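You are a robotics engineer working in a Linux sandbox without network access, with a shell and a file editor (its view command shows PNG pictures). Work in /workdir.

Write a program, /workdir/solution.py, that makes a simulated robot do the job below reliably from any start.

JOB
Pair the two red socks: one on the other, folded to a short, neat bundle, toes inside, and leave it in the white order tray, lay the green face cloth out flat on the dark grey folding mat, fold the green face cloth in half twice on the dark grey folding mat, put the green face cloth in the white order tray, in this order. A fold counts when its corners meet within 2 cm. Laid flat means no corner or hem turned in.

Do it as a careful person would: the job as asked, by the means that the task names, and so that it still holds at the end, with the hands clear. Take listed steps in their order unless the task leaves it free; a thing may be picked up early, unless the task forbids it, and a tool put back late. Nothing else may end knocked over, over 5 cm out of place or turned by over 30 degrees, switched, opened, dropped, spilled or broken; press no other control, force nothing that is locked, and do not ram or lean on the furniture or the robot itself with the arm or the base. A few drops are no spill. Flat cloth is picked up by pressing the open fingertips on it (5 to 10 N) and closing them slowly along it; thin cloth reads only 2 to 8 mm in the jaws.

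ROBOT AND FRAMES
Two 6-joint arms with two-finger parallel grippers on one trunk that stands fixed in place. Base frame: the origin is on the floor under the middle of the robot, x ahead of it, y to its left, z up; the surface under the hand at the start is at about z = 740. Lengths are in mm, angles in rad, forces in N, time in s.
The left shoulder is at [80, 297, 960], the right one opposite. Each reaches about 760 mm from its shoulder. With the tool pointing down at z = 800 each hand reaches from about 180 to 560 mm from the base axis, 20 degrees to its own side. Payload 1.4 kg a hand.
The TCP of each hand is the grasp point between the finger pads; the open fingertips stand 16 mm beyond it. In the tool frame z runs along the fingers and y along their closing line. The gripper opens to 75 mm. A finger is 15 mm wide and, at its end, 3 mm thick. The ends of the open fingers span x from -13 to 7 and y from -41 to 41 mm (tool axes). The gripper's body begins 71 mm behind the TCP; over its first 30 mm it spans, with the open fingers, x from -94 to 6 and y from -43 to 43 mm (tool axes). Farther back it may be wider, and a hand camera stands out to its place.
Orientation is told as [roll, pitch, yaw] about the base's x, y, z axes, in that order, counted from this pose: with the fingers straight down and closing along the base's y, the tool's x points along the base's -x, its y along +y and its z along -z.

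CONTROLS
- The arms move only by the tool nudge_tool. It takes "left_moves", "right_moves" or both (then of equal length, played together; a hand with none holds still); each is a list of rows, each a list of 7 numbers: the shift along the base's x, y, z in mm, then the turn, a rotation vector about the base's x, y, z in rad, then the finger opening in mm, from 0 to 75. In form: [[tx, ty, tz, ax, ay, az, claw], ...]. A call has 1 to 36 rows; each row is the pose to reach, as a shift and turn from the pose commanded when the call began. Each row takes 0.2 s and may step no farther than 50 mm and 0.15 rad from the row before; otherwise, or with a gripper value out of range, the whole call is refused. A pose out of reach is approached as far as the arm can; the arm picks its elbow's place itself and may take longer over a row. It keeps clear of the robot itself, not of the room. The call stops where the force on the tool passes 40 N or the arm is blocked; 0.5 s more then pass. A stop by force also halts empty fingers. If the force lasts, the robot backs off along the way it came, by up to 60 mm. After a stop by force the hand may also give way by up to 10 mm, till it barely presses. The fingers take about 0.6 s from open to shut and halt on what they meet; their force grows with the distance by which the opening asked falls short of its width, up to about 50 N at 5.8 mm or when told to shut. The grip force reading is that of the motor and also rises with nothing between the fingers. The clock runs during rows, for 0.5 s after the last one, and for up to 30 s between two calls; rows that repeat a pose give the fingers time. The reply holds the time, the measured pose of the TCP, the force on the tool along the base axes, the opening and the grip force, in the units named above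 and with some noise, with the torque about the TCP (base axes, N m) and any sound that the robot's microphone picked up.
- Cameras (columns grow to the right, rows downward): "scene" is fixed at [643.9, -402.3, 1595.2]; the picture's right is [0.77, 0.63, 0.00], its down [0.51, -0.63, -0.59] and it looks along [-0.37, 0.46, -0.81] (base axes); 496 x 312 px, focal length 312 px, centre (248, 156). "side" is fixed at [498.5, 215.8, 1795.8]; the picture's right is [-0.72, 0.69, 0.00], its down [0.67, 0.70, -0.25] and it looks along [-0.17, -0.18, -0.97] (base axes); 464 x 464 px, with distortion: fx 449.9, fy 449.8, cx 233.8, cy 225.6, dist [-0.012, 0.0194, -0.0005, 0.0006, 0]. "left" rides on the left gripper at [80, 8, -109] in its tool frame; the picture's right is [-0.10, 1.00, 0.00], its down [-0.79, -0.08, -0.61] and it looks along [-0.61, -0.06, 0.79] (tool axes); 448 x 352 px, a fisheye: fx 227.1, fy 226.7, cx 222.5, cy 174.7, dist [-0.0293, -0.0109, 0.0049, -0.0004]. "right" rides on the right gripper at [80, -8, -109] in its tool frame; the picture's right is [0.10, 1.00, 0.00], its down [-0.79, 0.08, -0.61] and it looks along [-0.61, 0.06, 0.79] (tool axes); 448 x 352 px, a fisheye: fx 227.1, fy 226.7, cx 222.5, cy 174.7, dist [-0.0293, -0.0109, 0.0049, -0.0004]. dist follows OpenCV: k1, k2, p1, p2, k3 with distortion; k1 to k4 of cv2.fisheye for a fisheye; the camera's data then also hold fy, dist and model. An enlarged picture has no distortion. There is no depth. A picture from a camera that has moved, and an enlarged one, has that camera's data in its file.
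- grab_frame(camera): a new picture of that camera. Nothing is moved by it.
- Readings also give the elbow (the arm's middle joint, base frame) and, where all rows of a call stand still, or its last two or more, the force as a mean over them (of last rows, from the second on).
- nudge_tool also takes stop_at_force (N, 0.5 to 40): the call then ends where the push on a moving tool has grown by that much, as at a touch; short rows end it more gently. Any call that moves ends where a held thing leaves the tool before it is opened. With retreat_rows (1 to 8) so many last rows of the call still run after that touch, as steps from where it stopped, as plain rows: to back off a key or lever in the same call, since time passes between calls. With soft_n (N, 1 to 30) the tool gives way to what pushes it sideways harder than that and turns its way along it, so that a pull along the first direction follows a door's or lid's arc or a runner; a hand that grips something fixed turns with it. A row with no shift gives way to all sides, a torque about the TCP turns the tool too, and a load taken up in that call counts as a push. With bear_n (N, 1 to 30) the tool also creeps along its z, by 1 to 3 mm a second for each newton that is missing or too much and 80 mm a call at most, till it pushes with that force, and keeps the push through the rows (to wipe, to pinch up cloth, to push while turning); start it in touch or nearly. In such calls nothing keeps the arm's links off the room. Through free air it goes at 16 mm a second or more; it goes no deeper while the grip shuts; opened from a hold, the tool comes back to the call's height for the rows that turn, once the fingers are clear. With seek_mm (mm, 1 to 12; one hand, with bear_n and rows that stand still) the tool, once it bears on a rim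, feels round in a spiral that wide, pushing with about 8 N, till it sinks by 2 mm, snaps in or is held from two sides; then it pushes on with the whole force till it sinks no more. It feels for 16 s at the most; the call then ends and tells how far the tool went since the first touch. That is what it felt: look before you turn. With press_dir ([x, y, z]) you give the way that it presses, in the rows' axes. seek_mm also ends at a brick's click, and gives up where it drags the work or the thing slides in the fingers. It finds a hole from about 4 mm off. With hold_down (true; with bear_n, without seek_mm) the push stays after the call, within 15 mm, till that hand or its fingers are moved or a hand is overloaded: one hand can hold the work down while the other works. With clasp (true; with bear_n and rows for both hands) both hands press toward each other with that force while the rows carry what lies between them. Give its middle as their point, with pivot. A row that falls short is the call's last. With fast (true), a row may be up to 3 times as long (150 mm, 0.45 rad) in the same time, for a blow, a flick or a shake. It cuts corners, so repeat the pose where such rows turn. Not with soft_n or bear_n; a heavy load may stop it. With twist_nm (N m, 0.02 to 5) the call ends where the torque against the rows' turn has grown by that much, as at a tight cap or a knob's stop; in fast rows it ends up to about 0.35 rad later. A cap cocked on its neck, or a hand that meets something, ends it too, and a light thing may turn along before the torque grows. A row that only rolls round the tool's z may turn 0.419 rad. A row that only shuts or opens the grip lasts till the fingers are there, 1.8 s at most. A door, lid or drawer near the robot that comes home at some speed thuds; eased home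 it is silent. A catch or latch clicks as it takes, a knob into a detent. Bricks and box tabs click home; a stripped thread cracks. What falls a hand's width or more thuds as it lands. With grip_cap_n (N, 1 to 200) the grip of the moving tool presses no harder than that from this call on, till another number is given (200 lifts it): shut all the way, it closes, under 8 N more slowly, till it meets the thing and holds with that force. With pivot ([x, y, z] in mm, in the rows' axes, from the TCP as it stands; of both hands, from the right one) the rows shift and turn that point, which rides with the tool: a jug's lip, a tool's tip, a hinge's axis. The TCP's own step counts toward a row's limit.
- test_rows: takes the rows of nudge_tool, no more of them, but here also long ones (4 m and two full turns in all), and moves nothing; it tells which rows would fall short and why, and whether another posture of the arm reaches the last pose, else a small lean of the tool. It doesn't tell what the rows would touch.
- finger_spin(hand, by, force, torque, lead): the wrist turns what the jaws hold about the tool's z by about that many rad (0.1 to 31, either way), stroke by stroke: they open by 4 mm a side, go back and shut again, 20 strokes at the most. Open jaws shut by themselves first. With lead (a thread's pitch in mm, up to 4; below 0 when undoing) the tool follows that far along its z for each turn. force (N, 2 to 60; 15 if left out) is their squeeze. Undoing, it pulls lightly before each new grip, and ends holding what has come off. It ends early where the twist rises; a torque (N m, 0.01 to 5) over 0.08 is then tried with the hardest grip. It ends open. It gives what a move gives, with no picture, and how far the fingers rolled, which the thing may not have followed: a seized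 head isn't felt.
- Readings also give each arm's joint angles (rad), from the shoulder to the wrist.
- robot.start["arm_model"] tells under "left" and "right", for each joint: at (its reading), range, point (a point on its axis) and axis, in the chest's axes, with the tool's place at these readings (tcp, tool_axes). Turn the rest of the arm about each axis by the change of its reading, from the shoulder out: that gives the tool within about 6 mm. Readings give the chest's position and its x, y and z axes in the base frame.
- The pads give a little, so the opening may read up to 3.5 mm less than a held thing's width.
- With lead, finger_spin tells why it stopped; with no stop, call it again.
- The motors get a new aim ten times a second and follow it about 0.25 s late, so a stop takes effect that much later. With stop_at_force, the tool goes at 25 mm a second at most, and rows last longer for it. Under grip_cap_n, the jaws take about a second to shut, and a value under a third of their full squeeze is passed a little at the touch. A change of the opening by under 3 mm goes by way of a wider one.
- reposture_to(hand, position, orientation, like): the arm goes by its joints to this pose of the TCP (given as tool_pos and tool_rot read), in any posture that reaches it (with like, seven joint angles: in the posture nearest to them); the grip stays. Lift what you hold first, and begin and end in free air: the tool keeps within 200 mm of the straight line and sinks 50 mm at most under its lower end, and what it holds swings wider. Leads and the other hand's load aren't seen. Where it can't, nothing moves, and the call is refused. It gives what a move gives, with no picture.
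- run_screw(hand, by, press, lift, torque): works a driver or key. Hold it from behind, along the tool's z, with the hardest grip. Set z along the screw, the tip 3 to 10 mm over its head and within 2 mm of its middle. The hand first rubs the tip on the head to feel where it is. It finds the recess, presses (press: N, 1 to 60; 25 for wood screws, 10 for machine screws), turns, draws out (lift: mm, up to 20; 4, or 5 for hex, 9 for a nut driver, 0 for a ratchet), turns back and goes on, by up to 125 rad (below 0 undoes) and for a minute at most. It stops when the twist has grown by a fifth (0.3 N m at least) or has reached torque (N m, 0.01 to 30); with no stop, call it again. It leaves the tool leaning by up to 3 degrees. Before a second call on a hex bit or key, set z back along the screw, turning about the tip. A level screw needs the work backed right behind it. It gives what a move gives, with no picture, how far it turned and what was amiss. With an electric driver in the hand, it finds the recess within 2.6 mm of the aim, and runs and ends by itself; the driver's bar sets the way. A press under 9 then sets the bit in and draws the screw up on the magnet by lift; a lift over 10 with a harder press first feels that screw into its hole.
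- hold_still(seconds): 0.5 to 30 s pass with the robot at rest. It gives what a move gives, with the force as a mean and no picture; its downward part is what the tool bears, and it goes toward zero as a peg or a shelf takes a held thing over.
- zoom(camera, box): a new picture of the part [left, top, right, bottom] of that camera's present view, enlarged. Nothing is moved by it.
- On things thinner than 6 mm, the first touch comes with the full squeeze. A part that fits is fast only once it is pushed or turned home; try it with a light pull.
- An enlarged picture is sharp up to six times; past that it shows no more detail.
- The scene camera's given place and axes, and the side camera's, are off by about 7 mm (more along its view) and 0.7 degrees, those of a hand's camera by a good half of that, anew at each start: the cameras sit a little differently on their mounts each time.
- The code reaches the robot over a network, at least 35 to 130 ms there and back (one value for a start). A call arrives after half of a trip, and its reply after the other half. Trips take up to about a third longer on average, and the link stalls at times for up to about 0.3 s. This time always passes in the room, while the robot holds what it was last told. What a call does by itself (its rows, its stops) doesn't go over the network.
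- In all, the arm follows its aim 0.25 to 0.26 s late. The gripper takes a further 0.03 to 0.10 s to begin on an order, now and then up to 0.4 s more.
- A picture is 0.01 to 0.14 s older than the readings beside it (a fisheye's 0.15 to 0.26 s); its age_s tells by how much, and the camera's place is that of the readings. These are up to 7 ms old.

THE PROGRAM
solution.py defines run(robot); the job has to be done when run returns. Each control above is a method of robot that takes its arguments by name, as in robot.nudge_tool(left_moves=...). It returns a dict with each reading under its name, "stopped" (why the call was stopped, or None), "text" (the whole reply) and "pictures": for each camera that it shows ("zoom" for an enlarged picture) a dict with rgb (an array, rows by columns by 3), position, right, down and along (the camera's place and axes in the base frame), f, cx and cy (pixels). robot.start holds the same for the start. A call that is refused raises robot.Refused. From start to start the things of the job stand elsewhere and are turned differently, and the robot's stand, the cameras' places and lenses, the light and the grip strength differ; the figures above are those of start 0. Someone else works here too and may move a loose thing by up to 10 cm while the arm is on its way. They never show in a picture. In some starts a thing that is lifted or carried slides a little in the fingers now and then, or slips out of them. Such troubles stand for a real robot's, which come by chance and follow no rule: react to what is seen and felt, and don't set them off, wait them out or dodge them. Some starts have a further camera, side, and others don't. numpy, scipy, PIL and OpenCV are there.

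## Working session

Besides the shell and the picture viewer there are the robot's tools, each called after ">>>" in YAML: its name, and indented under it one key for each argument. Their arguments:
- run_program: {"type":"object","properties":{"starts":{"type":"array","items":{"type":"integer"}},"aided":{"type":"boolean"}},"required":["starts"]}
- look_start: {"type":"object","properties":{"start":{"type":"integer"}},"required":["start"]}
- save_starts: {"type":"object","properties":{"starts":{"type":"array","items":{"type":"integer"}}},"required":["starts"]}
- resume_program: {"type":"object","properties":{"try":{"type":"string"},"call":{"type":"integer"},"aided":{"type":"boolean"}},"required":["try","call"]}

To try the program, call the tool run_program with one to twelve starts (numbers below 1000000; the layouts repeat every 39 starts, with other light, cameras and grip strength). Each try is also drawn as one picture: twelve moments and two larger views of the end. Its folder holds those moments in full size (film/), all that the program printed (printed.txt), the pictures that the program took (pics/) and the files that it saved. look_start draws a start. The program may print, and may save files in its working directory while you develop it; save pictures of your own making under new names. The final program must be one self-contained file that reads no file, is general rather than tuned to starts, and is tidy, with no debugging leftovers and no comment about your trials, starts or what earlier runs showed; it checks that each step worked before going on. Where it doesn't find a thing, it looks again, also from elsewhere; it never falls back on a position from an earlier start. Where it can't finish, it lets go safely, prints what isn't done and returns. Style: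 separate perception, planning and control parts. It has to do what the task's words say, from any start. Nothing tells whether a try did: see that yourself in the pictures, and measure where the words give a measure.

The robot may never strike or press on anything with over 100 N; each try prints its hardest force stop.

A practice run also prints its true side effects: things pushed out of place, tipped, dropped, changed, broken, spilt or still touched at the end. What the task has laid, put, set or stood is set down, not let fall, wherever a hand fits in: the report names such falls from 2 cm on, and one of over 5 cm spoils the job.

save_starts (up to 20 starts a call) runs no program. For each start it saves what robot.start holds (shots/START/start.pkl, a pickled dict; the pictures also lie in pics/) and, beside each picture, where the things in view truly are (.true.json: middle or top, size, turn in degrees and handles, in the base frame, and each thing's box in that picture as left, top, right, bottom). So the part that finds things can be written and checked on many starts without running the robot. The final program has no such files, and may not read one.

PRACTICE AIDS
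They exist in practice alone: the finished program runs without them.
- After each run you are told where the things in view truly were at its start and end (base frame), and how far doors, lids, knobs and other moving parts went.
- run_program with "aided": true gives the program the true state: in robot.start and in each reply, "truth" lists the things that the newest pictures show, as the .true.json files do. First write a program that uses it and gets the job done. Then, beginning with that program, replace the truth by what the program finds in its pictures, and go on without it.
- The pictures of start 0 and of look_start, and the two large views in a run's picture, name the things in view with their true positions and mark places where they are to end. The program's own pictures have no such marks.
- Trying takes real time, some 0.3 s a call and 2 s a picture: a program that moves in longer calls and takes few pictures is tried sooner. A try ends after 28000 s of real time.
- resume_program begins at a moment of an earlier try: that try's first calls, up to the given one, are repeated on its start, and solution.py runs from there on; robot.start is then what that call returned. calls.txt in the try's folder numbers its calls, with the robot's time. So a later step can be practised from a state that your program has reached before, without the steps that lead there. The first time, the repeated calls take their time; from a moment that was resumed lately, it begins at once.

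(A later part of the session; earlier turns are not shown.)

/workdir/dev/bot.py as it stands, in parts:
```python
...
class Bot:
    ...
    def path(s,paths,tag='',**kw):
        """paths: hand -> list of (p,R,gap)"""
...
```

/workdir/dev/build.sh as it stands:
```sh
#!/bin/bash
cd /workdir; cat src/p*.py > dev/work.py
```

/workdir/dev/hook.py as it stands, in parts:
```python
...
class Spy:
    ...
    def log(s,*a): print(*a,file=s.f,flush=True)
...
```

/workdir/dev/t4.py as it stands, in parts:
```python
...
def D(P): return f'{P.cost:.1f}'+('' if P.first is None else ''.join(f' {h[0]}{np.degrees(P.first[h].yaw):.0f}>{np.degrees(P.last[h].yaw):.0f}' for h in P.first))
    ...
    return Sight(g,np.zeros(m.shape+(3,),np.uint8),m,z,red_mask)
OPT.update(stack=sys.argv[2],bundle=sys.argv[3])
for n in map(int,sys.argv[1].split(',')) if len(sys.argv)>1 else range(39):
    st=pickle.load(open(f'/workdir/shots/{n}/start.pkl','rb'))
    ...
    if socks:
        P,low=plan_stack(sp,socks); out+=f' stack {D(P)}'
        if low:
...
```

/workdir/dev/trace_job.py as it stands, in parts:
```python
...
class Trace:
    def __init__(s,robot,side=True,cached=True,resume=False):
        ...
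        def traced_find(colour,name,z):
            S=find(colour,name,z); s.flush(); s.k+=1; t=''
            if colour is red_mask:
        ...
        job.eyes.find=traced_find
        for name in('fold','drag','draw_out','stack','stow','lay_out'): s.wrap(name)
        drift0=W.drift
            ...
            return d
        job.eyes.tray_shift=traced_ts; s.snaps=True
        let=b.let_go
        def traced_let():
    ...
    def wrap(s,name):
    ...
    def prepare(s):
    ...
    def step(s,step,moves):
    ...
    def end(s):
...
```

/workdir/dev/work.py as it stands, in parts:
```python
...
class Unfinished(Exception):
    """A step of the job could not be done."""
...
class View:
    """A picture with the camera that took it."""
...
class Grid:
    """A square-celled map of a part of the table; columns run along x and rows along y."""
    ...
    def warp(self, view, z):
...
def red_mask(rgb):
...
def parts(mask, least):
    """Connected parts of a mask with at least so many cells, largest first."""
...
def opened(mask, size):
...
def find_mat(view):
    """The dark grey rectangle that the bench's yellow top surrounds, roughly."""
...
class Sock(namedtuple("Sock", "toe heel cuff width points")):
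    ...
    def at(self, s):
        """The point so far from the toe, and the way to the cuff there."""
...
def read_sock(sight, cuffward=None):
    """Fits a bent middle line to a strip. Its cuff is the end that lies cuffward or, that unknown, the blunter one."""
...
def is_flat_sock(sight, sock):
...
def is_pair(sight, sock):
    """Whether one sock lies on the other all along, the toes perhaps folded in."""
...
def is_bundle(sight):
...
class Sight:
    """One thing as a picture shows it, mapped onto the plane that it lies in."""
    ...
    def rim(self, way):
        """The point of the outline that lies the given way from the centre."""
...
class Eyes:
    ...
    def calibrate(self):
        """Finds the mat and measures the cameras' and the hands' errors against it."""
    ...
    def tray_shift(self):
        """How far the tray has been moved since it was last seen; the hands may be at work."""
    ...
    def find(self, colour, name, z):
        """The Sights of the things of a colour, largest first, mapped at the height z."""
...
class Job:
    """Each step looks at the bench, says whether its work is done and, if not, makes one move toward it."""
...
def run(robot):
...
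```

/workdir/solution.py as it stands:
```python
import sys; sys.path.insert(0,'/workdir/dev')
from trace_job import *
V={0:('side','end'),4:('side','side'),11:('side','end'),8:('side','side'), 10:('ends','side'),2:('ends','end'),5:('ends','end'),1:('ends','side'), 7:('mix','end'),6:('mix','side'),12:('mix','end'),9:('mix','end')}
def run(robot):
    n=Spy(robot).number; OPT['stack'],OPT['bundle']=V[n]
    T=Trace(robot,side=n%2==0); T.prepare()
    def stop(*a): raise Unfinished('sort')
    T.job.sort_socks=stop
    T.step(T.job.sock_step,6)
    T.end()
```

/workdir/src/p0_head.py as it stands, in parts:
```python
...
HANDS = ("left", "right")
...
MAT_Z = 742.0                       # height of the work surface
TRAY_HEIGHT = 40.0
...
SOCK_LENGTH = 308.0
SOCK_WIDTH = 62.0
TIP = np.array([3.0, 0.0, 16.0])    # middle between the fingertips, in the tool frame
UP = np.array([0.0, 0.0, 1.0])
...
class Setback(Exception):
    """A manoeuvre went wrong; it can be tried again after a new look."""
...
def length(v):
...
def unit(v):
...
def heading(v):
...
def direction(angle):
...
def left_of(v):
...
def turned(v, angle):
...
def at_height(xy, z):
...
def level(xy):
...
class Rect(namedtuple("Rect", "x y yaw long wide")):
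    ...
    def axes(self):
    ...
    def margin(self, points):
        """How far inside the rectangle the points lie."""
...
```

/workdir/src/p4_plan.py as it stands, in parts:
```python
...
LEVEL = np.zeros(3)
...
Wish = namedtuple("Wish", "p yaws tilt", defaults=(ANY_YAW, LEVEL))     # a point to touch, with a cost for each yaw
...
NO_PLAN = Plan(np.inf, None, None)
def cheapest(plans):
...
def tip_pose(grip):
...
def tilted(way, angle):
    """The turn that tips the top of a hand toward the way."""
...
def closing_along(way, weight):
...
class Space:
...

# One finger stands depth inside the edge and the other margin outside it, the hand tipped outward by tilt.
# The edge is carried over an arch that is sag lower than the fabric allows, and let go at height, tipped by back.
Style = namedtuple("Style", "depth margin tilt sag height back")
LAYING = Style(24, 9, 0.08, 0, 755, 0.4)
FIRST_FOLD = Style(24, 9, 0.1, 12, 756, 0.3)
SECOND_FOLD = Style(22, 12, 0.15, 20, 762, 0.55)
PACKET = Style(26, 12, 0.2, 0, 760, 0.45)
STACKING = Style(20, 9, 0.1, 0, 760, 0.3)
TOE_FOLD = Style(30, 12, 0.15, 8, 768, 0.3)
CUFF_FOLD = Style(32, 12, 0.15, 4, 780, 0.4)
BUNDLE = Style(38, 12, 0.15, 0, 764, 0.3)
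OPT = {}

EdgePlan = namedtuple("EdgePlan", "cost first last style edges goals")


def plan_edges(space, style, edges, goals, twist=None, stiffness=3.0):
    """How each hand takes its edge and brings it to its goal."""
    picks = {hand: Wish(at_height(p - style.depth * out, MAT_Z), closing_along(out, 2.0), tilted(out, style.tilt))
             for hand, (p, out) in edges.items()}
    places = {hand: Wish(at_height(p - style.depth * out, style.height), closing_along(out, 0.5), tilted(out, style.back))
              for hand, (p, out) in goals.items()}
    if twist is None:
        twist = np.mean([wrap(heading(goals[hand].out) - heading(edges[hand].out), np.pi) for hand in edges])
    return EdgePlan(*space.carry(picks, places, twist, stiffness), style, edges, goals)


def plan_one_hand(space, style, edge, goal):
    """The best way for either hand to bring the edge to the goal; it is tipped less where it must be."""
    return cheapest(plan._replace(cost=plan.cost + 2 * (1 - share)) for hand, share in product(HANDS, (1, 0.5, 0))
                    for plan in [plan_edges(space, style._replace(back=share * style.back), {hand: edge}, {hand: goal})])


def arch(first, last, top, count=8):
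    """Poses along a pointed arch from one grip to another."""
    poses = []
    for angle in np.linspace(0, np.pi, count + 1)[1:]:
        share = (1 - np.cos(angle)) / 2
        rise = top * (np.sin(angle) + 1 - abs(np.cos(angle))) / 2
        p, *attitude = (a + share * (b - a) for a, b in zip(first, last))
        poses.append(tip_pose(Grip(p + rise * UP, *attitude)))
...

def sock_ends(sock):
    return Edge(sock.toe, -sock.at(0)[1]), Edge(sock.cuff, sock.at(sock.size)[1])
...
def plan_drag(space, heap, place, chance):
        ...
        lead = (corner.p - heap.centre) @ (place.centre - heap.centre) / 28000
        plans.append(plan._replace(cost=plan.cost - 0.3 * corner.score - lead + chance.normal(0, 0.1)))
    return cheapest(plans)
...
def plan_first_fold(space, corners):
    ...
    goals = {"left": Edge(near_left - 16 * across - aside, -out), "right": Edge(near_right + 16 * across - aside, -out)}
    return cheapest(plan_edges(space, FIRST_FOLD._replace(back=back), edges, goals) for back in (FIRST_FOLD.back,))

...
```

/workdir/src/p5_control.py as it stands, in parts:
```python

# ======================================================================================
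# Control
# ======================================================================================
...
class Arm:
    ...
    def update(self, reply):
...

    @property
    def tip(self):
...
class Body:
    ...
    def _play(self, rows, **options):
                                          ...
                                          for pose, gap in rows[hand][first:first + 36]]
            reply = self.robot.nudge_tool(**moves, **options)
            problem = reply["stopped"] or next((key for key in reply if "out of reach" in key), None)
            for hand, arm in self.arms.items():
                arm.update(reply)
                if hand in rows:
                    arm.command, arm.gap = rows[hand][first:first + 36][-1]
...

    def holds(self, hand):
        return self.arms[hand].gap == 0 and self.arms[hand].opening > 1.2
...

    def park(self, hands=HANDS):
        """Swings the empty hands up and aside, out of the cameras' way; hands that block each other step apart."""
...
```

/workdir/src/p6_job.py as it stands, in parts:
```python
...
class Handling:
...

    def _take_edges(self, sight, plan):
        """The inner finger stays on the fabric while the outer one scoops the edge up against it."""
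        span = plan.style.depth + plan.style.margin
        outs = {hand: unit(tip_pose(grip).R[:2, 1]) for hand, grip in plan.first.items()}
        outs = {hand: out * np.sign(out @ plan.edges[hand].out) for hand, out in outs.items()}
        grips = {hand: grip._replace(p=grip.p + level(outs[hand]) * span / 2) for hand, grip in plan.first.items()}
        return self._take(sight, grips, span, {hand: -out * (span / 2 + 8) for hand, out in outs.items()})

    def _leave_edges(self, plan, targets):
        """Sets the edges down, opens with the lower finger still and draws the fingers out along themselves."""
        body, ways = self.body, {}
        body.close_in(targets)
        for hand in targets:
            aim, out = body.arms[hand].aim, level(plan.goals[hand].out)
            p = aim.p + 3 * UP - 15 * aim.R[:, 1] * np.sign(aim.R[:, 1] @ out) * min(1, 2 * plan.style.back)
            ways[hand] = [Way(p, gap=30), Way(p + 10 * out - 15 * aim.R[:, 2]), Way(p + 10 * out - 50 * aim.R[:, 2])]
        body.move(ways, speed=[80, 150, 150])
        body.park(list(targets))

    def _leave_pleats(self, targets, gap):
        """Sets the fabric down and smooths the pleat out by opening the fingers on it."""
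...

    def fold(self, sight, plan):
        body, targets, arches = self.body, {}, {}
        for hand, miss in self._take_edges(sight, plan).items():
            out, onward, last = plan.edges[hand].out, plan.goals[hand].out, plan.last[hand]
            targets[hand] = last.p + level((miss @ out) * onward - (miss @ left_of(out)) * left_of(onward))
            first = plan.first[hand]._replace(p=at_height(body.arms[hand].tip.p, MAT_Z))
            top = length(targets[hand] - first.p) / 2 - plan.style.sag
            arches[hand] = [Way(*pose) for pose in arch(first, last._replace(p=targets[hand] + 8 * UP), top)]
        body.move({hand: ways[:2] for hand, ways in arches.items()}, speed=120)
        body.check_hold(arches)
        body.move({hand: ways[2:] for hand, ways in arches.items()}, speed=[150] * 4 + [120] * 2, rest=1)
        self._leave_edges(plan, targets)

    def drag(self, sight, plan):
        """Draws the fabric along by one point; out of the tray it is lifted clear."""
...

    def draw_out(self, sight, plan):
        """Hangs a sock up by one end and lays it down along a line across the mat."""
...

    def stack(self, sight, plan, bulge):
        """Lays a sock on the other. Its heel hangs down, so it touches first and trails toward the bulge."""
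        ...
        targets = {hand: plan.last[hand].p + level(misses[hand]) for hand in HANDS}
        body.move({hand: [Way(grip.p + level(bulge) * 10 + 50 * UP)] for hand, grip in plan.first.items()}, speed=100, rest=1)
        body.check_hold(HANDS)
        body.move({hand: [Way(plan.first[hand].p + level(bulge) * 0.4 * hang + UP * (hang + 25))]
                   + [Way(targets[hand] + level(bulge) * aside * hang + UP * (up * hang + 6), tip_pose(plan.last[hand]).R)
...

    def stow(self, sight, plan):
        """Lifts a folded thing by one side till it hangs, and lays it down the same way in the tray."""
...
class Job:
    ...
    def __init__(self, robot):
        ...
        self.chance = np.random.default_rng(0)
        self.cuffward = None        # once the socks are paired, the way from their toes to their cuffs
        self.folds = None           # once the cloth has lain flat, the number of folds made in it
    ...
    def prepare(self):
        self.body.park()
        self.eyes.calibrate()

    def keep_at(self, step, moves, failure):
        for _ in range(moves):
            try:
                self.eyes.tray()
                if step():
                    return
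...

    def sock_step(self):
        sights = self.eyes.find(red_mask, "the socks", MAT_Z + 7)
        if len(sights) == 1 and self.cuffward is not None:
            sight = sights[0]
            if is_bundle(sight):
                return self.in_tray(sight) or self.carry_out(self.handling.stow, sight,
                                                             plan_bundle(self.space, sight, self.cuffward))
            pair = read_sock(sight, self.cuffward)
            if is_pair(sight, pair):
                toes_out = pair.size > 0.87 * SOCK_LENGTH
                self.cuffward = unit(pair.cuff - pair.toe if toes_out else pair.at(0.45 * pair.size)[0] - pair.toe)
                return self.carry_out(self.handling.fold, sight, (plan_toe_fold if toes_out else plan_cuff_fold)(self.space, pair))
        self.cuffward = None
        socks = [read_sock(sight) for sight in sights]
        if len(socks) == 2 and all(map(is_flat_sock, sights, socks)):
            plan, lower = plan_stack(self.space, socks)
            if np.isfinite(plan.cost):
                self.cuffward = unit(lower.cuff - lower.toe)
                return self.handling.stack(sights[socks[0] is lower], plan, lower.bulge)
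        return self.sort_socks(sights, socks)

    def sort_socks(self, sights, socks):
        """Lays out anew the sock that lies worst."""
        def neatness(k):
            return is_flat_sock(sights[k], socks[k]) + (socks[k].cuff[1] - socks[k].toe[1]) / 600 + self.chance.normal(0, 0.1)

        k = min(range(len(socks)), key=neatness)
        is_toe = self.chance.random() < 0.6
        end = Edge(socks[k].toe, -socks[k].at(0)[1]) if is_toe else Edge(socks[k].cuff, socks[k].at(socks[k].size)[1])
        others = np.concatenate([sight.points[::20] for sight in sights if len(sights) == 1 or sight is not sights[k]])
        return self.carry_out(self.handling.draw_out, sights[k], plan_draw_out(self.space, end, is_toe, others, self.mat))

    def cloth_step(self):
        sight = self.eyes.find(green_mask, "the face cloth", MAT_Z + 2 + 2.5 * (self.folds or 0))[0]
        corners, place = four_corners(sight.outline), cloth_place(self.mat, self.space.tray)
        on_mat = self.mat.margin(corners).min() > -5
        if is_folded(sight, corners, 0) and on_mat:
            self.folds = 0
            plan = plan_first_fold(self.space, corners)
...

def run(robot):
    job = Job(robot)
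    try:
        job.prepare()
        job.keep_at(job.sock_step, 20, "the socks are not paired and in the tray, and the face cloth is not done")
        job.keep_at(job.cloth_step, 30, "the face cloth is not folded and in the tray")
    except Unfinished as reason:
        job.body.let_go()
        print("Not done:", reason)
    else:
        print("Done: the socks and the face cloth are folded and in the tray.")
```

```bash
cd /workdir; cp -r src dev/src_021; python3 - <<'E'
import re
def sub(f,a,b,n=1):
    s=open(f).read(); assert s.count(a)>=1,(f,a); open(f,'w').write(s.replace(a,b) if n==0 else s.replace(a,b,n))
def between(f,a,b,new):
    s=open(f).read(); i=s.index(a); j=s.index(b,i) if b else len(s); open(f,'w').write(s[:i]+new+s[j:])
P='src/p4_plan.py'
between(P,'# One finger stands depth','def arch(','''# One finger stands depth inside the edge and the other margin outside it, the hand tipped outward by tilt.
# The edge is carried over an arch that is sag lower than the fabric allows, and let go at height, tipped by back.
# With all the layers in the jaws, these read at least thick.
Style = namedtuple("Style", "depth margin tilt sag height back thick", defaults=(THINNEST,))
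LAYING = Style(24, 9, 0.08, 0, 755, 0.4)
FIRST_FOLD = Style(24, 9, 0.1, 12, 756, 0.3)
SECOND_FOLD = Style(22, 12, 0.15, 20, 762, 0.55)
PACKET = Style(26, 12, 0.2, 0, 760, 0.45, 4.5)
SOCK = Style(20, 9, 0.1, 0, 760, 0.3)
TOE_FOLD = Style(30, 12, 0.15, 8, 768, 0.3)
CUFF_FOLD = Style(32, 12, 0.15, 4, 780, 0.4)
BUNDLE = Style(40, 14, 0.17, 0, 764, 0.3, 4.2)

EdgePlan = namedtuple("EdgePlan", "cost first last style edges goals")


def dearer(plan, by):
    return plan._replace(cost=plan.cost + by)


def plan_edges(space, style, edges, goals, twist=None, stiffness=3.0):
    """How each hand takes its edge and brings it to its goal, where it is tipped less if it must be."""
    if twist is None:
        twist = np.mean([wrap(heading(goals[hand].out) - heading(edges[hand].out), np.pi) for hand in edges])
    picks = {hand: Wish(at_height(p - style.depth * out, MAT_Z), closing_along(out, 2.0), tilted(out, style.tilt))
             for hand, (p, out) in edges.items()}
    best = NO_PLAN
    for less in (0, 0.5, 1):
        if best.cost > 2 * less:
            back = (1 - less) * style.back
            places = {hand: Wish(at_height(p - style.depth * out, style.height), closing_along(out, 0.5),
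                                 tilted(out, back)) for hand, (p, out) in goals.items()}
            plan = EdgePlan(*space.carry(picks, places, twist, stiffness), style._replace(back=back), edges, goals)
            best = cheapest([best, dearer(plan, 2 * less)])
    return best


def plan_one_hand(space, style, edge, goal, twist=None):
    """The best way for either hand to bring the edge to the goal."""
    return cheapest(plan_edges(space, style, {hand: edge}, {hand: goal}, twist) for hand in HANDS)


''')
between(P,'def sock_ends','# ======================================================================================\n# Planning: the face cloth','''def sock_ends(sock, angle=0.0):
    """The edges at the toe and at the cuff; the first may lie round the toe's curve, toward the heel's side."""
    ahead = -sock.at(0)[1]
    out = turned(ahead, angle * np.sign(left_of(ahead) @ sock.bulge))
    return Edge(sock.toe + (out - ahead) * sock.width / 2, out), Edge(sock.cuff, sock.at(sock.size)[1])


def plan_stack(space, socks):
    """Both hands take one sock at its ends and lay it on the other. Returns the plan and the lower sock."""
    best = (NO_PLAN, None)
    for angle, (upper, lower), hands in product((0, 0.6, -0.6, 1.2, -1.2), permutations(socks), permutations(HANDS)):
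        twist = wrap(heading(lower.cuff - lower.toe) - heading(upper.cuff - upper.toe))
        edges, goals = ({hand: sock_ends(sock, angle)[hands.index(hand)] for hand in HANDS} for sock in (upper, lower))
        awkward = abs(angle) + abs(lower.heel[0] - 450) / 60 + max(0, space.tray.margin(lower.points).max() + 20) / 10
        if awkward < best[0].cost and abs(twist) < 1.6 and goals["left"].p[1] - goals["right"].p[1] > 100:
            plan = dearer(plan_edges(space, SOCK, edges, goals, twist), awkward)
            best = (plan, lower) if plan.cost < best[0].cost else best
    return best


def plan_toe_fold(space, pair):
    """The toes are laid just past the heels."""
    crease, onward = (pair.at(pair.size - share * SOCK_LENGTH)[0] for share in (0.68, 0.36))
    way = unit(onward - crease)
    return plan_one_hand(space, TOE_FOLD, sock_ends(pair)[0], Edge(crease + (length(pair.toe - crease) - 10) * way, way))


def plan_cuff_fold(space, pair):
    """The cuffs are laid over the toes, right up to the first fold."""
    way = unit(pair.toe - pair.at(0.45 * pair.size)[0])
    return plan_one_hand(space, CUFF_FOLD, sock_ends(pair)[1], Edge(pair.toe + 8 * way, way))


def plan_spread(space, sight, sock, others, mat, chance):
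    """One hand takes a sock by an end, or else by any edge, and lays it out across a free part of the mat."""
    toe, cuff = sock_ends(sock)
    way = direction(chance.uniform(-np.pi, np.pi))
    plans = []
    for edge, side, doubt in ((toe, -1, 0.2), (cuff, 1, 0), (Edge(sight.rim(way), way), 1, 3)):
        doubt += chance.normal(0, 0.3)
        for x in range(-120, 121, 60):
            lane = np.linspace(mat.centre + [x, 130 * side], mat.centre + [x, -150 * side], 8)
            crowded = max(0, 100 - cKDTree(others).query(lane)[0].min()) if len(others) else 0
            goal = Edge(lane[0], unit(lane[0] - lane[-1]))
            plan = plan_one_hand(space, SOCK, edge, goal, wrap(heading(goal.out) - heading(edge.out)))
            plans.append(dearer(plan, doubt + crowded / 10 + abs(lane[0, 0] - 430) / 300))
    return cheapest(plans)


def plan_bundle(space, bundle, cuffward):
    """A hand takes all layers of the bundle at the cuffs' ends and lays it as far back in the tray as it reaches."""
    tray, best = space.tray, NO_PLAN
    for back, angle in product(range(95, -61, -15), (0, 0.6, -0.6)):
        out, awkward = turned(-cuffward, angle), (95 - back) / 30 + 3 * abs(angle)
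        edge = Edge(bundle.rim(out), out)
        for way in (-tray.axes[0], -tray.axes[1], tray.axes[1]):
            if awkward < best.cost:
                goal = Edge(tray.centre + back * tray.axes[0] + length(edge.p - bundle.centre) * way, way)
                plan = plan_edges(space, BUNDLE, {"left": edge}, {"left": goal}, wrap(heading(way) - heading(out)))
                best = cheapest([best, dearer(plan, awkward + 0.2 * (1 - way @ out))])
    return best


''')
sub(P,'''    return cheapest(plan_edges(space, FIRST_FOLD._replace(back=back), edges, goals) for back in (FIRST_FOLD.back,))''','''    return plan_edges(space, FIRST_FOLD, edges, goals)''')
sub(P,'plans.append(plan._replace(cost=plan.cost - 0.3 * corner.score - lead + chance.normal(0, 0.1)))','plans.append(dearer(plan, chance.normal(0, 0.1) - 0.3 * corner.score - lead))')
sub('src/p0_head.py','TIP = np','THINNEST = 1.2                      # the jaws read more than this with any fabric in them\nTIP = np')
C='src/p5_control.py'
sub(C,'''            reply = self.robot.nudge_tool(**moves, **options)
''','''            try:
                reply = self.robot.nudge_tool(**moves, **options)
            except self.robot.Refused as refusal:
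                raise Setback(refusal) from None
''')
between(C,'    def holds(','    def park(','''    def holds(self, hand, thick=THINNEST):
        return self.arms[hand].gap == 0 and self.arms[hand].opening > thick

    def check_hold(self, hands):
        if not all(map(self.holds, hands)):
            raise Setback("the fabric is not in the fingers")

''')
J='src/p6_job.py'
between(J,'    def _take_edges','    def _leave_edges','''    def _take_edges(self, sight, plan):
        """The inner finger stays on the fabric while the outer one scoops the edge up against it.

        The edges are lifted a little, and put back unless all their layers have come along.
        """
        body, span = self.body, plan.style.depth + plan.style.margin
        outs = {hand: unit(tip_pose(grip).R[:2, 1]) for hand, grip in plan.first.items()}
        outs = {hand: out * np.sign(out @ plan.edges[hand].out) for hand, out in outs.items()}
        grips = {hand: grip._replace(p=grip.p + level(outs[hand]) * span / 2) for hand, grip in plan.first.items()}
        misses = self._take(sight, grips, span, {hand: -out * (span / 2 + 8) for hand, out in outs.items()})
        taken = {hand: body.arms[hand].tip.p for hand in outs}
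        body.move({hand: [Way(taken[hand] - 6 * level(out) + 28 * UP)] for hand, out in outs.items()}, speed=100, rest=1)
        if not all(body.holds(hand, plan.style.thick) for hand in outs):
            self._leave_edges(plan._replace(goals=plan.edges),
                              {hand: taken[hand] + 8 * level(out) + 12 * UP for hand, out in outs.items()})
            raise Setback("the fabric is not in the fingers")
        return misses

''')
between(J,'    def _leave_pleats','    def drag(','''    def fold(self, sight, plan):
        """Leads the edges over an arch to their goals; where the fingers took them a little off, so they are left."""
        targets, arches = {}, {}
        for hand, miss in self._take_edges(sight, plan).items():
            out, onward = plan.edges[hand].out, plan.goals[hand].out
            first, last = plan.first[hand], plan.last[hand]
            targets[hand] = last.p + level((miss @ out) * onward - (miss @ left_of(out)) * left_of(onward))
            first = first._replace(p=first.p + level(miss))
            top = length(targets[hand] - first.p) / 2 - plan.style.sag
            arches[hand] = [Way(*pose) for pose in arch(first, last._replace(p=targets[hand] + 8 * UP), top)[1:]]
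        self.body.move(arches, speed=[120] + [150] * 4 + [120] * 2, rest=1)
        self._leave_edges(plan, targets)

''')
between(J,'    def draw_out(','    def stack(','')
sub(J,'''        body.move({hand: [Way(grip.p + level(bulge) * 10 + 50 * UP)] for hand, grip in plan.first.items()}, speed=100, rest=1)
        body.check_hold(HANDS)
''','')
sub(J,'''        self._take_edges(sight, plan)
        body.shift(dict.fromkeys(HANDS, 25 * UP), speed=100, rest=1)
        body.check_hold(HANDS)
''','''        self._take_edges(sight, plan)
''')
between(J,'    def stow(','# ======================================================================================\n# The job','''    def _hang_up(self, sight, plan, hang):
        """Lifts a thing by one edge till it hangs, and brings it over the place where its far end is to lie."""
        (hand, first), (last,) = *plan.first.items(), plan.last.values()
        inward, ahead = -level(plan.edges[hand].out), -level(plan.goals[hand].out)
        over = MAT_Z + TRAY_HEIGHT + hang + 35
        self._take_edges(sight, plan)
        self.body.move({hand: [Way(first.p + hang * (0.4 * inward + 0.8 * UP)),
                               Way(at_height(first.p + 0.75 * hang * inward, over)),
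                               Way(at_height(last.p + hang * ahead, over), tip_pose(last).R)]}, speed=130, rest=1)

    def _lay_down(self, plan, hang, shift=LEVEL):
        """Lowers a hanging thing on its far end and lays it down from there."""
        (hand, last), = plan.last.items()
        target, ahead = last.p + shift, -level(plan.goals[hand].out)
        ways = [Way(at_height(target + hang * ahead, self.body.arms[hand].aim.p[2]))]
        ways += [Way(target + hang * (on * ahead + up * UP) + 8 * UP) for on, up in ((1, 0.9), (0.25, 0.17), (0, 0))]
        self.body.move({hand: ways}, speed=110, rest=1)
        self._leave_edges(plan, {hand: target})

    def spread(self, sight, plan):
        """Hangs a sock up and lays it down at full length."""
        self._hang_up(sight, plan, SOCK_LENGTH - 40)
        self._lay_down(plan, SOCK_LENGTH - 40)

    def stow(self, sight, plan):
        """Carries a folded thing, hanging by one side, to the tray, which may have been moved meanwhile."""
        (hand, first), = plan.first.items()
        hang = ((first.p[:2] - sight.points) @ plan.edges[hand].out).max()
        self._hang_up(sight, plan, hang)
        self._lay_down(plan, hang, self.eyes.tray_shift())


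''')
between(J,'        self.cuffward = None        #','    @property','''        self.sock_folds = None      # once the socks are paired, the number of folds made in them
        self.cuffward = None        # and the way from their toes to their cuffs
        self.folds = None           # once the cloth has lain flat, the number of folds made in it

''')
between(J,'    def sock_step','    def cloth_step','''    def sock_step(self):
        sights = self.eyes.find(red_mask, "the socks", MAT_Z + 6 + 3.5 * (self.sock_folds or 0))
        if len(sights) == 1 and self.sock_folds is not None:
            sight = sights[0]
            if self.sock_folds == 2 and is_bundle(sight):
                if self.in_tray(sight):
                    return True
                return self.carry_out(self.handling.stow, sight, plan_bundle(self.space, sight, self.cuffward))
            pair = read_sock(sight, self.cuffward)
            if is_pair(sight, pair):
                toes_out = pair.size > 0.87 * SOCK_LENGTH
                plan = (plan_toe_fold if toes_out else plan_cuff_fold)(self.space, pair)
                if np.isfinite(plan.cost):
                    self.sock_folds = 1 if toes_out else 2
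                    self.cuffward = unit((pair.cuff if toes_out else pair.at(0.45 * pair.size)[0]) - pair.toe)
                    return self.handling.fold(sight, plan)
        self.sock_folds = 0 if len(sights) == 1 and self.sock_folds is not None else None
        self.cuffward = None
        socks = [read_sock(sight) for sight in sights]
        if len(socks) == 2 and all(map(is_flat_sock, sights, socks)):
            plan, lower = plan_stack(self.space, socks)
            if np.isfinite(plan.cost):
                self.sock_folds, self.cuffward = 0, unit(lower.cuff - lower.toe)
                return self.handling.stack(sights[socks[0] is lower], plan, lower.bulge)
        return self.sort_socks(sights, socks)

    def sort_socks(self, sights, socks):
        """Lays out anew the sock that lies worst."""
        def neatness(k):
            lie = (socks[k].cuff[1] - socks[k].toe[1]) / 600
            return is_flat_sock(sights[k], socks[k]) + lie + self.chance.normal(0, 0.1)

        k = min(range(len(socks)), key=neatness)
        others = np.concatenate([sight.points[::20] for sight in sights if len(sights) == 1 or sight is not sights[k]])
        plan = plan_spread(self.space, sights[k], socks[k], others, self.mat, self.chance)
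        return self.carry_out(self.handling.spread, sights[k], plan)

''')
T='dev/trace_job.py'
sub(T,"'draw_out'","'spread'")
sub(T,"        let=b.let_go","""        ci=b.close_in
        def traced_ci(targets,*a,**k):
            before={h:b.arms[h].tip.p-t for h,t in targets.items()}; ci(targets,*a,**k)
            spy.log('close_in',*[f'{h[0]} {before[h]} > {b.arms[h].tip.p-t}' for h,t in targets.items()])
        b.close_in=traced_ci
        let=b.let_go""")
sub('dev/t4.py',"OPT.update(stack=sys.argv[2],bundle=sys.argv[3])\n","")
sub('dev/t4.py',"out+=f' stack {D(P)}'","out+=f' stack {D(P)}'+(f\" a{np.degrees(wrap(heading(P.goals['right'].out)-heading(-low.at(0)[1]))):.0f} b{P.style.back:.2f}\" if low else '')")
E
bash dev/build.sh; time python3 dev/t4.py | cut -c1-215
```

```text
0 [350. 130.] [390. 399.] stack 2.9 l-40>-35 r135>130 a0 b0.30 x475 toe 0.0 l-60>-30 cuff 0.0 l0>-40 bun 0.1 l-30>5 [96. -3.] | f1 0.8 l-90>-90 r85>85 f2 0.2 l0>0 pk 0.9 l75>80 4s
1 [500. -70.] [500. 215.] stack inf | f1 1.3 l-70>-75 r80>80 f2 0.1 r0>0 pk 0.2 l-90>-90 1s
2 [450. -20.] [450. 265.] stack 0.5 l0>0 r-55>-55 a0 b0.30 x428 toe 0.0 l-55>-30 cuff 0.1 l0>-40 bun 0.1 l-30>0 [ 95. -15.] | f1 0.3 l-85>-85 r90>90 f2 0.1 r0>0 pk 0.3 l-90>-90 1s
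3 [350.  80.] [431. 366.] stack 3.8 l0>0 r55>50 a69 b0.30 x468 toe 0.0 l-60>-30 cuff 0.0 l0>-40 bun 0.1 l-30>0 [ 95. -13.] | f1 0.5 l-85>-85 r85>85 f2 0.2 l0>0 pk 0.4 l-85>-85 4s
4 [400.  80.] [654. 323.] stack 3.1 l25>20 r-60>-60 a0 b0.30 x372 toe 0.1 l-60>-25 cuff 0.0 l0>-35 bun 2.4 l-30>-10 [ 63. -20.] | f1 0.4 l-90>-90 r85>85 f2 0.0 l0>0 pk 0.2 l-85>-90 4s
5 [500.  30.] [564. 317.] stack 0.7 l0>0 r-55>-55 a0 b0.30 x475 toe 0.0 l-55>-30 cuff 0.1 l0>-40 bun 0.2 l-30>-90 [80.  4.] | f1 1.1 l-75>-80 r80>80 f2 0.2 l0>0 pk 0.2 l-90>-85 1s
6 [450.  80.] [450. 365.] stack 0.8 l0>0 r120>120 a0 b0.30 x422 toe 0.0 l-55>-30 cuff 0.1 l0>-40 bun 0.1 l-30>0 [ 95. -15.] | f1 0.4 l-90>-90 r85>85 f2 0.2 l0>0 pk 0.3 l-90>-90 1s
7 [350.  80.] [350. 365.] stack 1.3 l0>0 r130>125 a0 b0.30 x474 toe 0.0 l-55>-25 cuff 0.1 l0>-40 bun 0.1 l-30>0 [ 95. -14.] | f1 0.6 l-85>-85 r85>85 f2 0.2 l0>0 pk 2.6 l-85>-80 2s
8 [500. -20.] [500. 265.] stack 0.6 l0>0 r-55>-55 a0 b0.30 x467 toe 0.1 l-55>-30 cuff 0.1 l0>-40 bun 0.2 l-30>-90 [81.  0.] | f1 1.1 l-70>-75 r80>80 f2 0.2 r0>0 pk 0.2 l-90>-90 1s
9 [500.  80.] [500. 365.] stack 0.7 l0>0 r120>120 a0 b0.30 x481 toe 0.0 l-55>-30 cuff 0.1 l0>-40 bun 0.2 l-30>0 [ 95. -15.] | f1 1.1 l-75>-75 r75>75 f2 0.2 l0>0 pk 0.3 l-90>-90 1s
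10 [450. -20.] [450. 265.] stack 0.7 l0>0 r-55>-55 a0 b0.30 x420 toe 0.0 l-55>-30 cuff 0.1 l0>-40 bun 0.1 l-30>0 [ 95. -15.] | f1 0.3 l-85>-85 r90>90 f2 0.1 r0>0 pk 0.3 l-90>-90 1s
11 [450. 130.] [559. 441.] stack 0.9 l0>0 r120>120 a0 b0.30 x411 toe 0.0 l-60>-35 cuff 0.0 l0>-40 bun 0.2 l-25>-85 [80.  1.] | f1 0.5 l-90>-90 r80>80 f2 0.1 l0>0 pk 0.3 l85>85 1s
12 [500. 130.] [500. 415.] stack 1.0 l5>10 r135>140 a0 b0.30 x479 toe 0.0 l-45>-35 cuff 0.1 l0>-40 bun 0.1 l-25>0 [ 95. -14.] | f1 1.3 l-75>-75 r70>75 f2 0.2 l0>0 pk 0.4 l-85>-80 1s
13 [450.  80.] [450. 365.] stack 0.6 l0>0 r120>120 a0 b0.30 x427 toe 0.0 l-55>-30 cuff 0.1 l0>-40 bun 0.1 l-30>0 [ 95. -15.] | f1 0.4 l-90>-90 r85>85 f2 0.2 l0>0 pk 0.3 l-90>-90 1s
14 [400. 130.] [400. 415.] stack 1.8 l0>0 r-50>-50 a0 b0.30 x524 toe 0.0 l-60>-25 cuff 0.1 l0>-35 bun 0.1 l-30>0 [ 95. -15.] | f1 0.6 l-90>-90 r80>80 f2 0.2 l0>0 pk 0.5 l80>80 1s
15 [400.  80.] [491. 373.] stack 1.4 l0>0 r-55>-55 a0 b0.30 x520 toe 0.1 l-55>-30 cuff 0.0 l0>-40 bun 0.2 l-30>-80 [80. 11.] | f1 0.5 l-90>-90 r85>85 f2 0.2 l0>0 pk 0.2 l-90>-80 1s
16 [450. -20.] [450. 265.] stack 0.5 l0>0 r-55>-55 a0 b0.30 x433 toe 0.0 l-55>-30 cuff 0.1 l0>-40 bun 0.1 l-30>0 [ 95. -15.] | f1 0.3 l-85>-85 r90>90 f2 0.1 r0>0 pk 0.3 l-90>-90 1s
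17 [500.  30.] [500. 315.] stack 0.6 l0>0 r-55>-55 a0 b0.30 x472 toe 0.0 l-55>-30 cuff 0.1 l0>-40 bun 0.2 l-30>-90 [80.  0.] | f1 1.1 l-75>-75 r80>80 f2 0.2 l0>0 pk 0.2 l-90>-90 1s
18 [500.  30.] [500. 315.] stack 0.6 l0>0 r-55>-55 a0 b0.30 x474 toe 0.0 l-50>-30 cuff 0.1 l-5>-45 bun 0.2 l-25>0 [ 95. -14.] | f1 1.1 l-75>-75 r80>80 f2 0.2 l0>0 pk 0.2 l-90>-90 1s
19 [500.  30.] [500. 315.] stack 0.6 l0>0 r-55>-55 a0 b0.30 x472 toe 0.0 l-60>-30 cuff 0.1 l0>-40 bun 0.2 l-30>-90 [80.  0.] | f1 1.1 l-75>-75 r80>80 f2 0.2 l0>0 pk 0.2 l-90>-90 1s
20 [350. -70.] [402. 217.] stack inf | f1 0.5 l-85>-85 r85>85 f2 0.1 r0>0 pk 0.4 l-85>-85 0s
21 [350. -70.] [498. 227.] stack 4.0 l0>0 r60>55 a69 b0.30 x466 toe 0.2 r-55>-25 cuff 0.1 r0>-40 bun 0.3 l-30>-90 [81.  1.] | f1 0.5 l-85>-85 r85>85 f2 0.1 r0>0 pk 0.2 l-90>-90 4s
22 [500. 130.] [526. 402.] stack 0.4 l0>0 r125>125 a0 b0.30 x450 toe 0.0 l-60>-30 cuff 0.1 l0>-40 bun 0.2 l-25>-85 [80.  3.] | f1 1.3 l-75>-75 r75>75 f2 0.2 l0>0 pk 0.3 l-90>-85 1s
23 [450.  30.] [450. 315.] stack 0.8 l0>5 r120>125 a0 b0.30 x418 toe 0.0 l-55>-30 cuff 0.1 l0>-40 bun 0.1 l-25>0 [ 95. -14.] | f1 0.3 l-90>-90 r85>85 f2 0.2 l0>0 pk 0.3 l-90>-90 1s
24 [400. -20.] [414. 241.] stack 1.4 l0>0 r-60>-60 a0 b0.30 x513 toe 0.2 l-55>-30 cuff 0.3 l0>-40 bun 0.2 l-30>-5 [ 94. -21.] | f1 0.4 l-85>-85 r90>90 f2 0.1 r0>0 pk 0.4 l-90>-90 1s
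25 [450. 130.] [450. 415.] stack 0.4 l0>0 r120>120 a0 b0.30 x434 toe 0.0 l-55>-30 cuff 0.1 l0>-40 bun 0.1 l-30>0 [ 95. -15.] | f1 0.6 l-90>-90 r80>80 f2 0.2 l0>0 pk 0.4 l-85>-80 1s
26 [450.  80.] [450. 365.] stack 1.0 l0>0 r120>120 a0 b0.30 x409 toe 0.0 l-55>-30 cuff 0.1 l0>-40 bun 0.1 l-30>0 [ 95. -15.] | f1 0.4 l-90>-90 r85>85 f2 0.2 l0>0 pk 0.3 l-90>-90 1s
27 [450.  80.] [450. 365.] stack 0.7 l0>0 r120>120 a0 b0.30 x423 toe 0.0 l-55>-30 cuff 0.1 l-5>-45 bun 0.1 l-30>0 [ 95. -15.] | f1 0.4 l-90>-90 r85>85 f2 0.2 l0>0 pk 0.3 l-90>-90 1s
28 [500.  30.] [500. 315.] stack 0.4 l0>0 r120>120 a0 b0.30 x459 toe 0.0 l-60>-35 cuff 0.1 l0>-40 bun 0.2 l-30>-90 [80.  0.] | f1 1.1 l-75>-75 r80>80 f2 0.2 l0>0 pk 0.2 l-90>-90 1s
29 [500. -70.] [500. 215.] stack 0.9 l0>0 r-60>-60 a0 b0.30 x477 toe 0.2 l-55>-30 cuff 0.2 r0>-40 bun 0.3 l-30>-90 [81.  0.] | f1 1.3 l-70>-75 r80>80 f2 0.1 r0>0 pk 0.2 l-90>-90 1s
30 [400. -20.] [400. 265.] stack 1.7 l0>0 r-60>-60 a0 b0.30 x378 toe 0.1 l-60>-35 cuff 0.1 l0>-40 bun 0.1 l-30>0 [ 95. -14.] | f1 0.3 l-85>-85 r90>90 f2 0.1 r0>0 pk 0.5 l-85>-80 1s
31 [450. 130.] [450. 415.] stack 0.6 l0>0 r120>120 a0 b0.30 x426 toe 0.0 l-55>-30 cuff 0.1 l-5>-40 bun 0.1 l-30>0 [ 95. -14.] | f1 0.6 l-90>-90 r80>80 f2 0.2 l0>0 pk 0.4 l-85>-80 1s
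32 [350.  80.] [405. 348.] stack 4.2 l0>0 r60>55 a69 b0.30 x461 toe 0.0 l-60>-35 cuff 0.1 l0>-45 bun 0.1 l-30>0 [ 95. -11.] | f1 0.5 l-85>-85 r85>85 f2 0.2 l0>0 pk 0.6 l-85>-80 4s
33 [400.  80.] [400. 365.] stack 1.2 l0>-5 r-45>-50 a0 b0.30 x512 toe 0.1 l-55>-30 cuff 0.0 l0>-40 bun 0.1 l-30>0 [ 95. -15.] | f1 0.4 l-90>-90 r85>85 f2 0.2 l0>0 pk 0.8 l-80>-75 1s
34 [400.  80.] [400. 365.] stack 1.8 l0>0 r-55>-55 a0 b0.30 x378 toe 0.0 l-60>-30 cuff 0.1 l0>-40 bun 0.1 l-30>0 [ 95. -15.] | f1 0.4 l-90>-90 r85>85 f2 0.2 l0>0 pk 0.8 l-80>-75 1s
35 [450. -20.] [450. 265.] stack 0.6 l0>0 r-55>-55 a0 b0.30 x429 toe 0.0 l-55>-30 cuff 0.1 l0>-40 bun 0.1 l-30>0 [ 95. -15.] | f1 0.3 l-85>-85 r90>90 f2 0.1 r0>0 pk 0.3 l-90>-90 1s
36 [500. -70.] [500. 215.] stack 1.0 l-5>-5 r-55>-55 a0 b0.30 x482 toe 0.2 l-55>-30 cuff 0.2 r5>-35 bun 0.3 l-30>-90 [80.  0.] | f1 1.3 l-70>-75 r80>80 f2 0.1 r0>0 pk 0.2 l-90>-90 1s
37 [500. -20.] [500. 265.] stack 0.5 l0>0 r120>115 a0 b0.30 x459 toe 0.0 l-70>-25 cuff 0.1 l0>-40 bun 0.2 l-30>-90 [80.  0.] | f1 1.1 l-70>-75 r80>80 f2 0.2 r0>0 pk 0.2 l-90>-90 1s
38 [350. 130.] [350. 415.] stack 2.2 l0>0 r150>150 a34 b0.30 x484 toe 0.0 l-55>-25 cuff 0.1 l0>-35 bun 0.1 l-30>0 [ 95. -14.] | f1 0.7 l-85>-85 r85>85 f2 0.2 l0>0 pk 2.6 l-80>-75 3s
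real	0m59.714s
user	0m59.390s
sys	0m0.564s
```

```bash
cd /workdir; cat > dev/looks.py <<'E'
import sys; sys.path.insert(0,'/workdir/dev')
from work import *
import pickle,glob
def load(f,colour=None):
    out=[]
    for low,top,m,z in pickle.load(open(f,'rb')):
        g=Grid(low,np.array(low)+top.shape[1::-1]-0.5,1.0); mask=np.unpackbits(m)[:top.shape[0]*top.shape[1]].reshape(top.shape[:2])>0
        out.append(Sight(g,top,mask,z,colour or (red_mask if red_mask(top)[mask].mean()>.5 else green_mask)))
    return out
E
python3 - <<'E'
import sys; sys.path.insert(0,'/workdir/dev')
from looks import *
np.set_printoptions(precision=0,suppress=True)
def blunt(s,k):
    r=[]
    for e in sock_ends(k):
        a=(k.points-e.p)@e.out; near=length(k.points-e.p)<60
        r.append([int(((a>-d)&near).sum()*4) for d in (8,14,22)])
    return r
for f in sorted(glob.glob('/workdir/runs/021*/look01.pkl')):
    print(f.split('/')[-2],[(blunt(s,k),int(k.toe[1]-k.cuff[1])) for s in load(f) for k in [read_sock(s)]])
for n in (1,20):
    st=pickle.load(open(f'/workdir/shots/{n}/start.pkl','rb'))
    for cam in('side','scene'):
        g=Grid((200,-350),(750,250),1.); top=g.warp(View(st['pictures'][cam]),749); S=[Sight(g,top,m,749,red_mask) for m in parts(opened(red_mask(top),3),3000)]
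        print(n,cam,[(blunt(s,k),k.toe,k.cuff) for s in S for k in [read_sock(s)]])
E
```

```text
021_start0 [([[212, 392, 744], [580, 928, 1392]], -240), ([[216, 400, 756], [500, 848, 1312]], -240)]
021_start1 [([[204, 392, 740], [484, 832, 1296]], -240), ([[204, 388, 744], [492, 844, 1308]], -241)]
021_start10 [([[212, 396, 744], [484, 824, 1288]], -238), ([[204, 392, 752], [500, 848, 1312]], -237)]
021_start11 [([[224, 424, 784], [460, 808, 1272]], -240), ([[208, 396, 752], [468, 816, 1280]], -241)]
021_start12 [([[216, 408, 760], [500, 848, 1312]], -241), ([[220, 412, 764], [504, 852, 1328]], -241)]
021_start2 [([[220, 404, 752], [500, 848, 1312]], -239), ([[216, 408, 752], [500, 848, 1320]], -239)]
021_start4 [([[208, 396, 736], [504, 864, 1344]], -241), ([[204, 388, 744], [504, 852, 1316]], -241)]
021_start5 [([[220, 412, 768], [464, 812, 1292]], -243), ([[216, 408, 764], [436, 784, 1248]], -244)]
021_start6 [([[208, 388, 732], [500, 848, 1312]], -240), ([[212, 400, 752], [500, 852, 1332]], -240)]
021_start7 [([[232, 440, 804], [456, 804, 1268]], -242), ([[216, 396, 760], [480, 828, 1292]], -242)]
021_start8 [([[220, 412, 764], [500, 848, 1312]], -239), ([[216, 404, 748], [488, 832, 1296]], -240)]
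021_start9 [([[224, 420, 792], [424, 772, 1236]], -241), ([[216, 408, 764], [428, 776, 1240]], -241)]
1 side [([[216, 416, 776], [484, 820, 1284]], array([ 492., -191.]), array([625.,  48.])), ([[212, 364, 592], [208, 396, 752]], array([492.,  68.]), array([ 343., -171.]))]
1 scene [([[216, 404, 772], [484, 832, 1296]], array([ 505., -178.]), array([635.,  60.])), ([[228, 424, 800], [484, 832, 1296]], array([ 358., -157.]), array([486.,  82.]))]
20 side [([[260, 572, 1064], [492, 840, 1304]], array([ 352., -192.]), array([466.,  36.])), ([[124, 240, 452], [224, 480, 908]], array([324.,  38.]), array([ 195., -175.]))]
20 scene [([[232, 432, 816], [472, 820, 1304]], array([ 325., -197.]), array([459.,  46.])), ([[228, 448, 832], [472, 820, 1300]], array([ 192., -166.]), array([310.,  66.]))]
```

```bash
cd /workdir; cat > dev/ed.py <<'E'
def sub(f,a,b,n=1):
    s=open(f).read(); assert s.count(a)>=1,(f,a); open(f,'w').write(s.replace(a,b) if n==0 else s.replace(a,b,n))
def between(f,a,b,new):
    s=open(f).read(); i=s.index(a); j=s.index(b,i) if b else len(s); open(f,'w').write(s[:i]+new+s[j:])
H,K,S,L,Y,P,C,J=('/workdir/src/'+n+'.py' for n in 'p0_head p1_calib p2_socks p3_cloth p3_eyes p4_plan p5_control p6_job'.split())
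E
python3 - <<'E'
import sys; sys.path.insert(0,'/workdir/dev')
from ed import *
sub(Y,'''        body.park()
        return shots
''','''        body.park()

    def mat(self):
        """Looks for the mat again, in case it has been moved; it lies bare."""
        known, seen = self.body.calibration.mat, find_mat(self.body.picture(self.body.fixed[0]))
        if seen and abs(seen.long - known.long) + abs(seen.wide - known.wide) < 25 < length(seen.centre - known.centre):
            self.body.calibration.mat = seen
''')
between(J,'def run(robot):',None,'''def run(robot):
    job = Job(robot)
    try:
        job.keep_at(job.prepare, 3, "nothing is done: the robot could not take its bearings")
        job.keep_at(job.sock_step, 20, "the socks are not paired and in the tray, and the face cloth is not done")
        job.eyes.mat()
        job.keep_at(job.cloth_step, 30, "the face cloth is not folded and in the tray")
        job.keep_at(job.socks_still_stowed, 2, "the socks have not stayed in the tray")
    except Unfinished as reason:
        job.body.let_go()
        print("Not done:", reason)
    else:
        print("Done: the socks and the face cloth are folded and in the tray.")
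''')
sub(J,'''        self.eyes.calibrate()
''','''        self.eyes.calibrate()
        return True
''')
sub(J,'''                self.eyes.tray()
                if step():''','''                if step():''')
sub(J,'''    def sock_step(self):
''','''    def socks_still_stowed(self):
        return all(map(self.in_tray, self.eyes.find(red_mask, "the socks", MAT_Z + 13)))

    def sock_step(self):
        self.eyes.tray()
''')
sub(J,'''    def cloth_step(self):
''','''    def cloth_step(self):
        self.eyes.tray()
''')
E
bash dev/build.sh; sed -i "s/for cam in('side','scene'):/for cam in('scene','side'):/" dev/t4.py; python3 dev/t4.py 1,20,0,3,21,32,38,7 | cut -c1-215
```

```text
1 [500. -70.] [500. 215.] stack 1.2 l0>0 r-55>-55 a0 b0.30 x486 toe 0.2 l-55>-30 cuff 0.2 r0>-40 bun 0.3 l-30>-90 [80.  0.] | f1 1.3 l-70>-75 r80>80 f2 0.1 r0>0 pk 0.2 l-90>-90 1s
20 [350. -70.] [402. 217.] stack 4.0 l0>0 r60>55 a69 b0.30 x457 toe 0.2 r-55>-25 cuff 0.1 r0>-40 bun 0.2 l-30>-5 [ 94. -18.] | f1 0.5 l-85>-85 r85>85 f2 0.1 r0>0 pk 0.4 l-85>-85 4s
0 [350. 130.] [390. 399.] stack 2.9 l-40>-35 r135>130 a0 b0.30 x475 toe 0.0 l-60>-30 cuff 0.0 l0>-40 bun 0.1 l-30>5 [96. -3.] | f1 0.8 l-90>-90 r85>85 f2 0.2 l0>0 pk 0.9 l75>80 4s
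3 [350.  80.] [431. 366.] stack 3.8 l0>0 r55>50 a69 b0.30 x468 toe 0.0 l-60>-30 cuff 0.0 l0>-40 bun 0.1 l-30>0 [ 95. -13.] | f1 0.5 l-85>-85 r85>85 f2 0.2 l0>0 pk 0.4 l-85>-85 4s
21 [350. -70.] [498. 227.] stack 4.0 l0>0 r60>55 a69 b0.30 x466 toe 0.2 r-55>-25 cuff 0.1 r0>-40 bun 0.3 l-30>-90 [81.  1.] | f1 0.5 l-85>-85 r85>85 f2 0.1 r0>0 pk 0.2 l-90>-90 4s
32 [350.  80.] [405. 348.] stack 4.2 l0>0 r60>55 a69 b0.30 x461 toe 0.0 l-60>-35 cuff 0.1 l0>-45 bun 0.1 l-30>0 [ 95. -11.] | f1 0.5 l-85>-85 r85>85 f2 0.2 l0>0 pk 0.6 l-85>-80 4s
38 [350. 130.] [350. 415.] stack 2.2 l0>0 r150>150 a34 b0.30 x484 toe 0.0 l-55>-25 cuff 0.1 l0>-35 bun 0.1 l-30>0 [ 95. -14.] | f1 0.7 l-85>-85 r85>85 f2 0.2 l0>0 pk 2.6 l-80>-75 3s
7 [350.  80.] [350. 365.] stack 1.3 l0>0 r130>125 a0 b0.30 x474 toe 0.0 l-55>-25 cuff 0.1 l0>-40 bun 0.1 l-30>0 [ 95. -14.] | f1 0.6 l-85>-85 r85>85 f2 0.2 l0>0 pk 2.6 l-85>-80 2s
```

```bash
cd /workdir; python3 - <<'E'
import sys; sys.path.insert(0,'/workdir/dev')
from ed import *
between(P,'def sock_ends','def plan_stack','''def sock_ends(sock, angle=0.0):
    """The edges at the toe and at the cuff. The first may lie round the toe's curve and on along the sole."""
    ahead, round_toe = -sock.at(0)[1], min(angle, np.pi / 2)
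    out = turned(ahead, round_toe * np.sign(left_of(ahead) @ sock.bulge))
    toe = sock.toe + (out - ahead * (1 + angle - round_toe)) * sock.width / 2
    return Edge(toe, out), Edge(sock.cuff, sock.at(sock.size)[1])


''')
sub(P,'(0, 0.6, -0.6, 1.2, -1.2)','(0, 0.6, -0.6, 1.2, 2, 3)')
sub('dev/trace_job.py',"            S=find(colour,name,z);","            if time.time()-spy.t0>s.limit: raise Unfinished('time')\n            S=find(colour,name,z);")
sub('dev/trace_job.py',"s.snaps=True","s.snaps=True; s.limit=2400")
open('dev/sol_job.py','w').write('''import sys; sys.path.insert(0,'/workdir/dev')
from trace_job import *
def run(robot):
    n=Spy(robot).number
    T=Trace(robot,side=n%2==0); T.prepare()
    if T.step(T.job.sock_step,8):
        m=T.job.mat; T.job.eyes.mat()
        if m is not T.job.mat: T.story.append('MATMOVED')
        T.step(T.job.cloth_step,12)
    T.end()
''')
E
bash dev/build.sh; python3 dev/t4.py 20,0,3,21,32,38,7,4 | cut -c1-100; cp dev/sol_job.py solution.py
```

```text
20 [350. -70.] [402. 217.] stack 2.6 l0>0 r35>35 a90 b0.30 x457 toe 0.2 r-55>-25 cuff 0.1 r0>-40 bun
0 [350. 130.] [390. 399.] stack 2.9 l-40>-35 r135>130 a0 b0.30 x475 toe 0.0 l-60>-30 cuff 0.0 l0>-40
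3 [350.  80.] [431. 366.] stack 2.7 l0>0 r35>35 a90 b0.30 x468 toe 0.0 l-60>-30 cuff 0.0 l0>-40 bun 
21 [350. -70.] [498. 227.] stack 2.7 l0>0 r35>35 a90 b0.30 x466 toe 0.2 r-55>-25 cuff 0.1 r0>-40 bun
32 [350.  80.] [405. 348.] stack 2.9 l0>0 r35>35 a90 b0.30 x461 toe 0.0 l-60>-35 cuff 0.1 l0>-45 bun
38 [350. 130.] [350. 415.] stack 2.2 l0>0 r150>150 a34 b0.30 x484 toe 0.0 l-55>-25 cuff 0.1 l0>-35 b
7 [350.  80.] [350. 365.] stack 1.3 l0>0 r130>125 a0 b0.30 x474 toe 0.0 l-55>-25 cuff 0.1 l0>-40 bun
4 [400.  80.] [654. 323.] stack 3.1 l25>20 r-60>-60 a0 b0.30 x372 toe 0.1 l-60>-25 cuff 0.0 l0>-35 b
```

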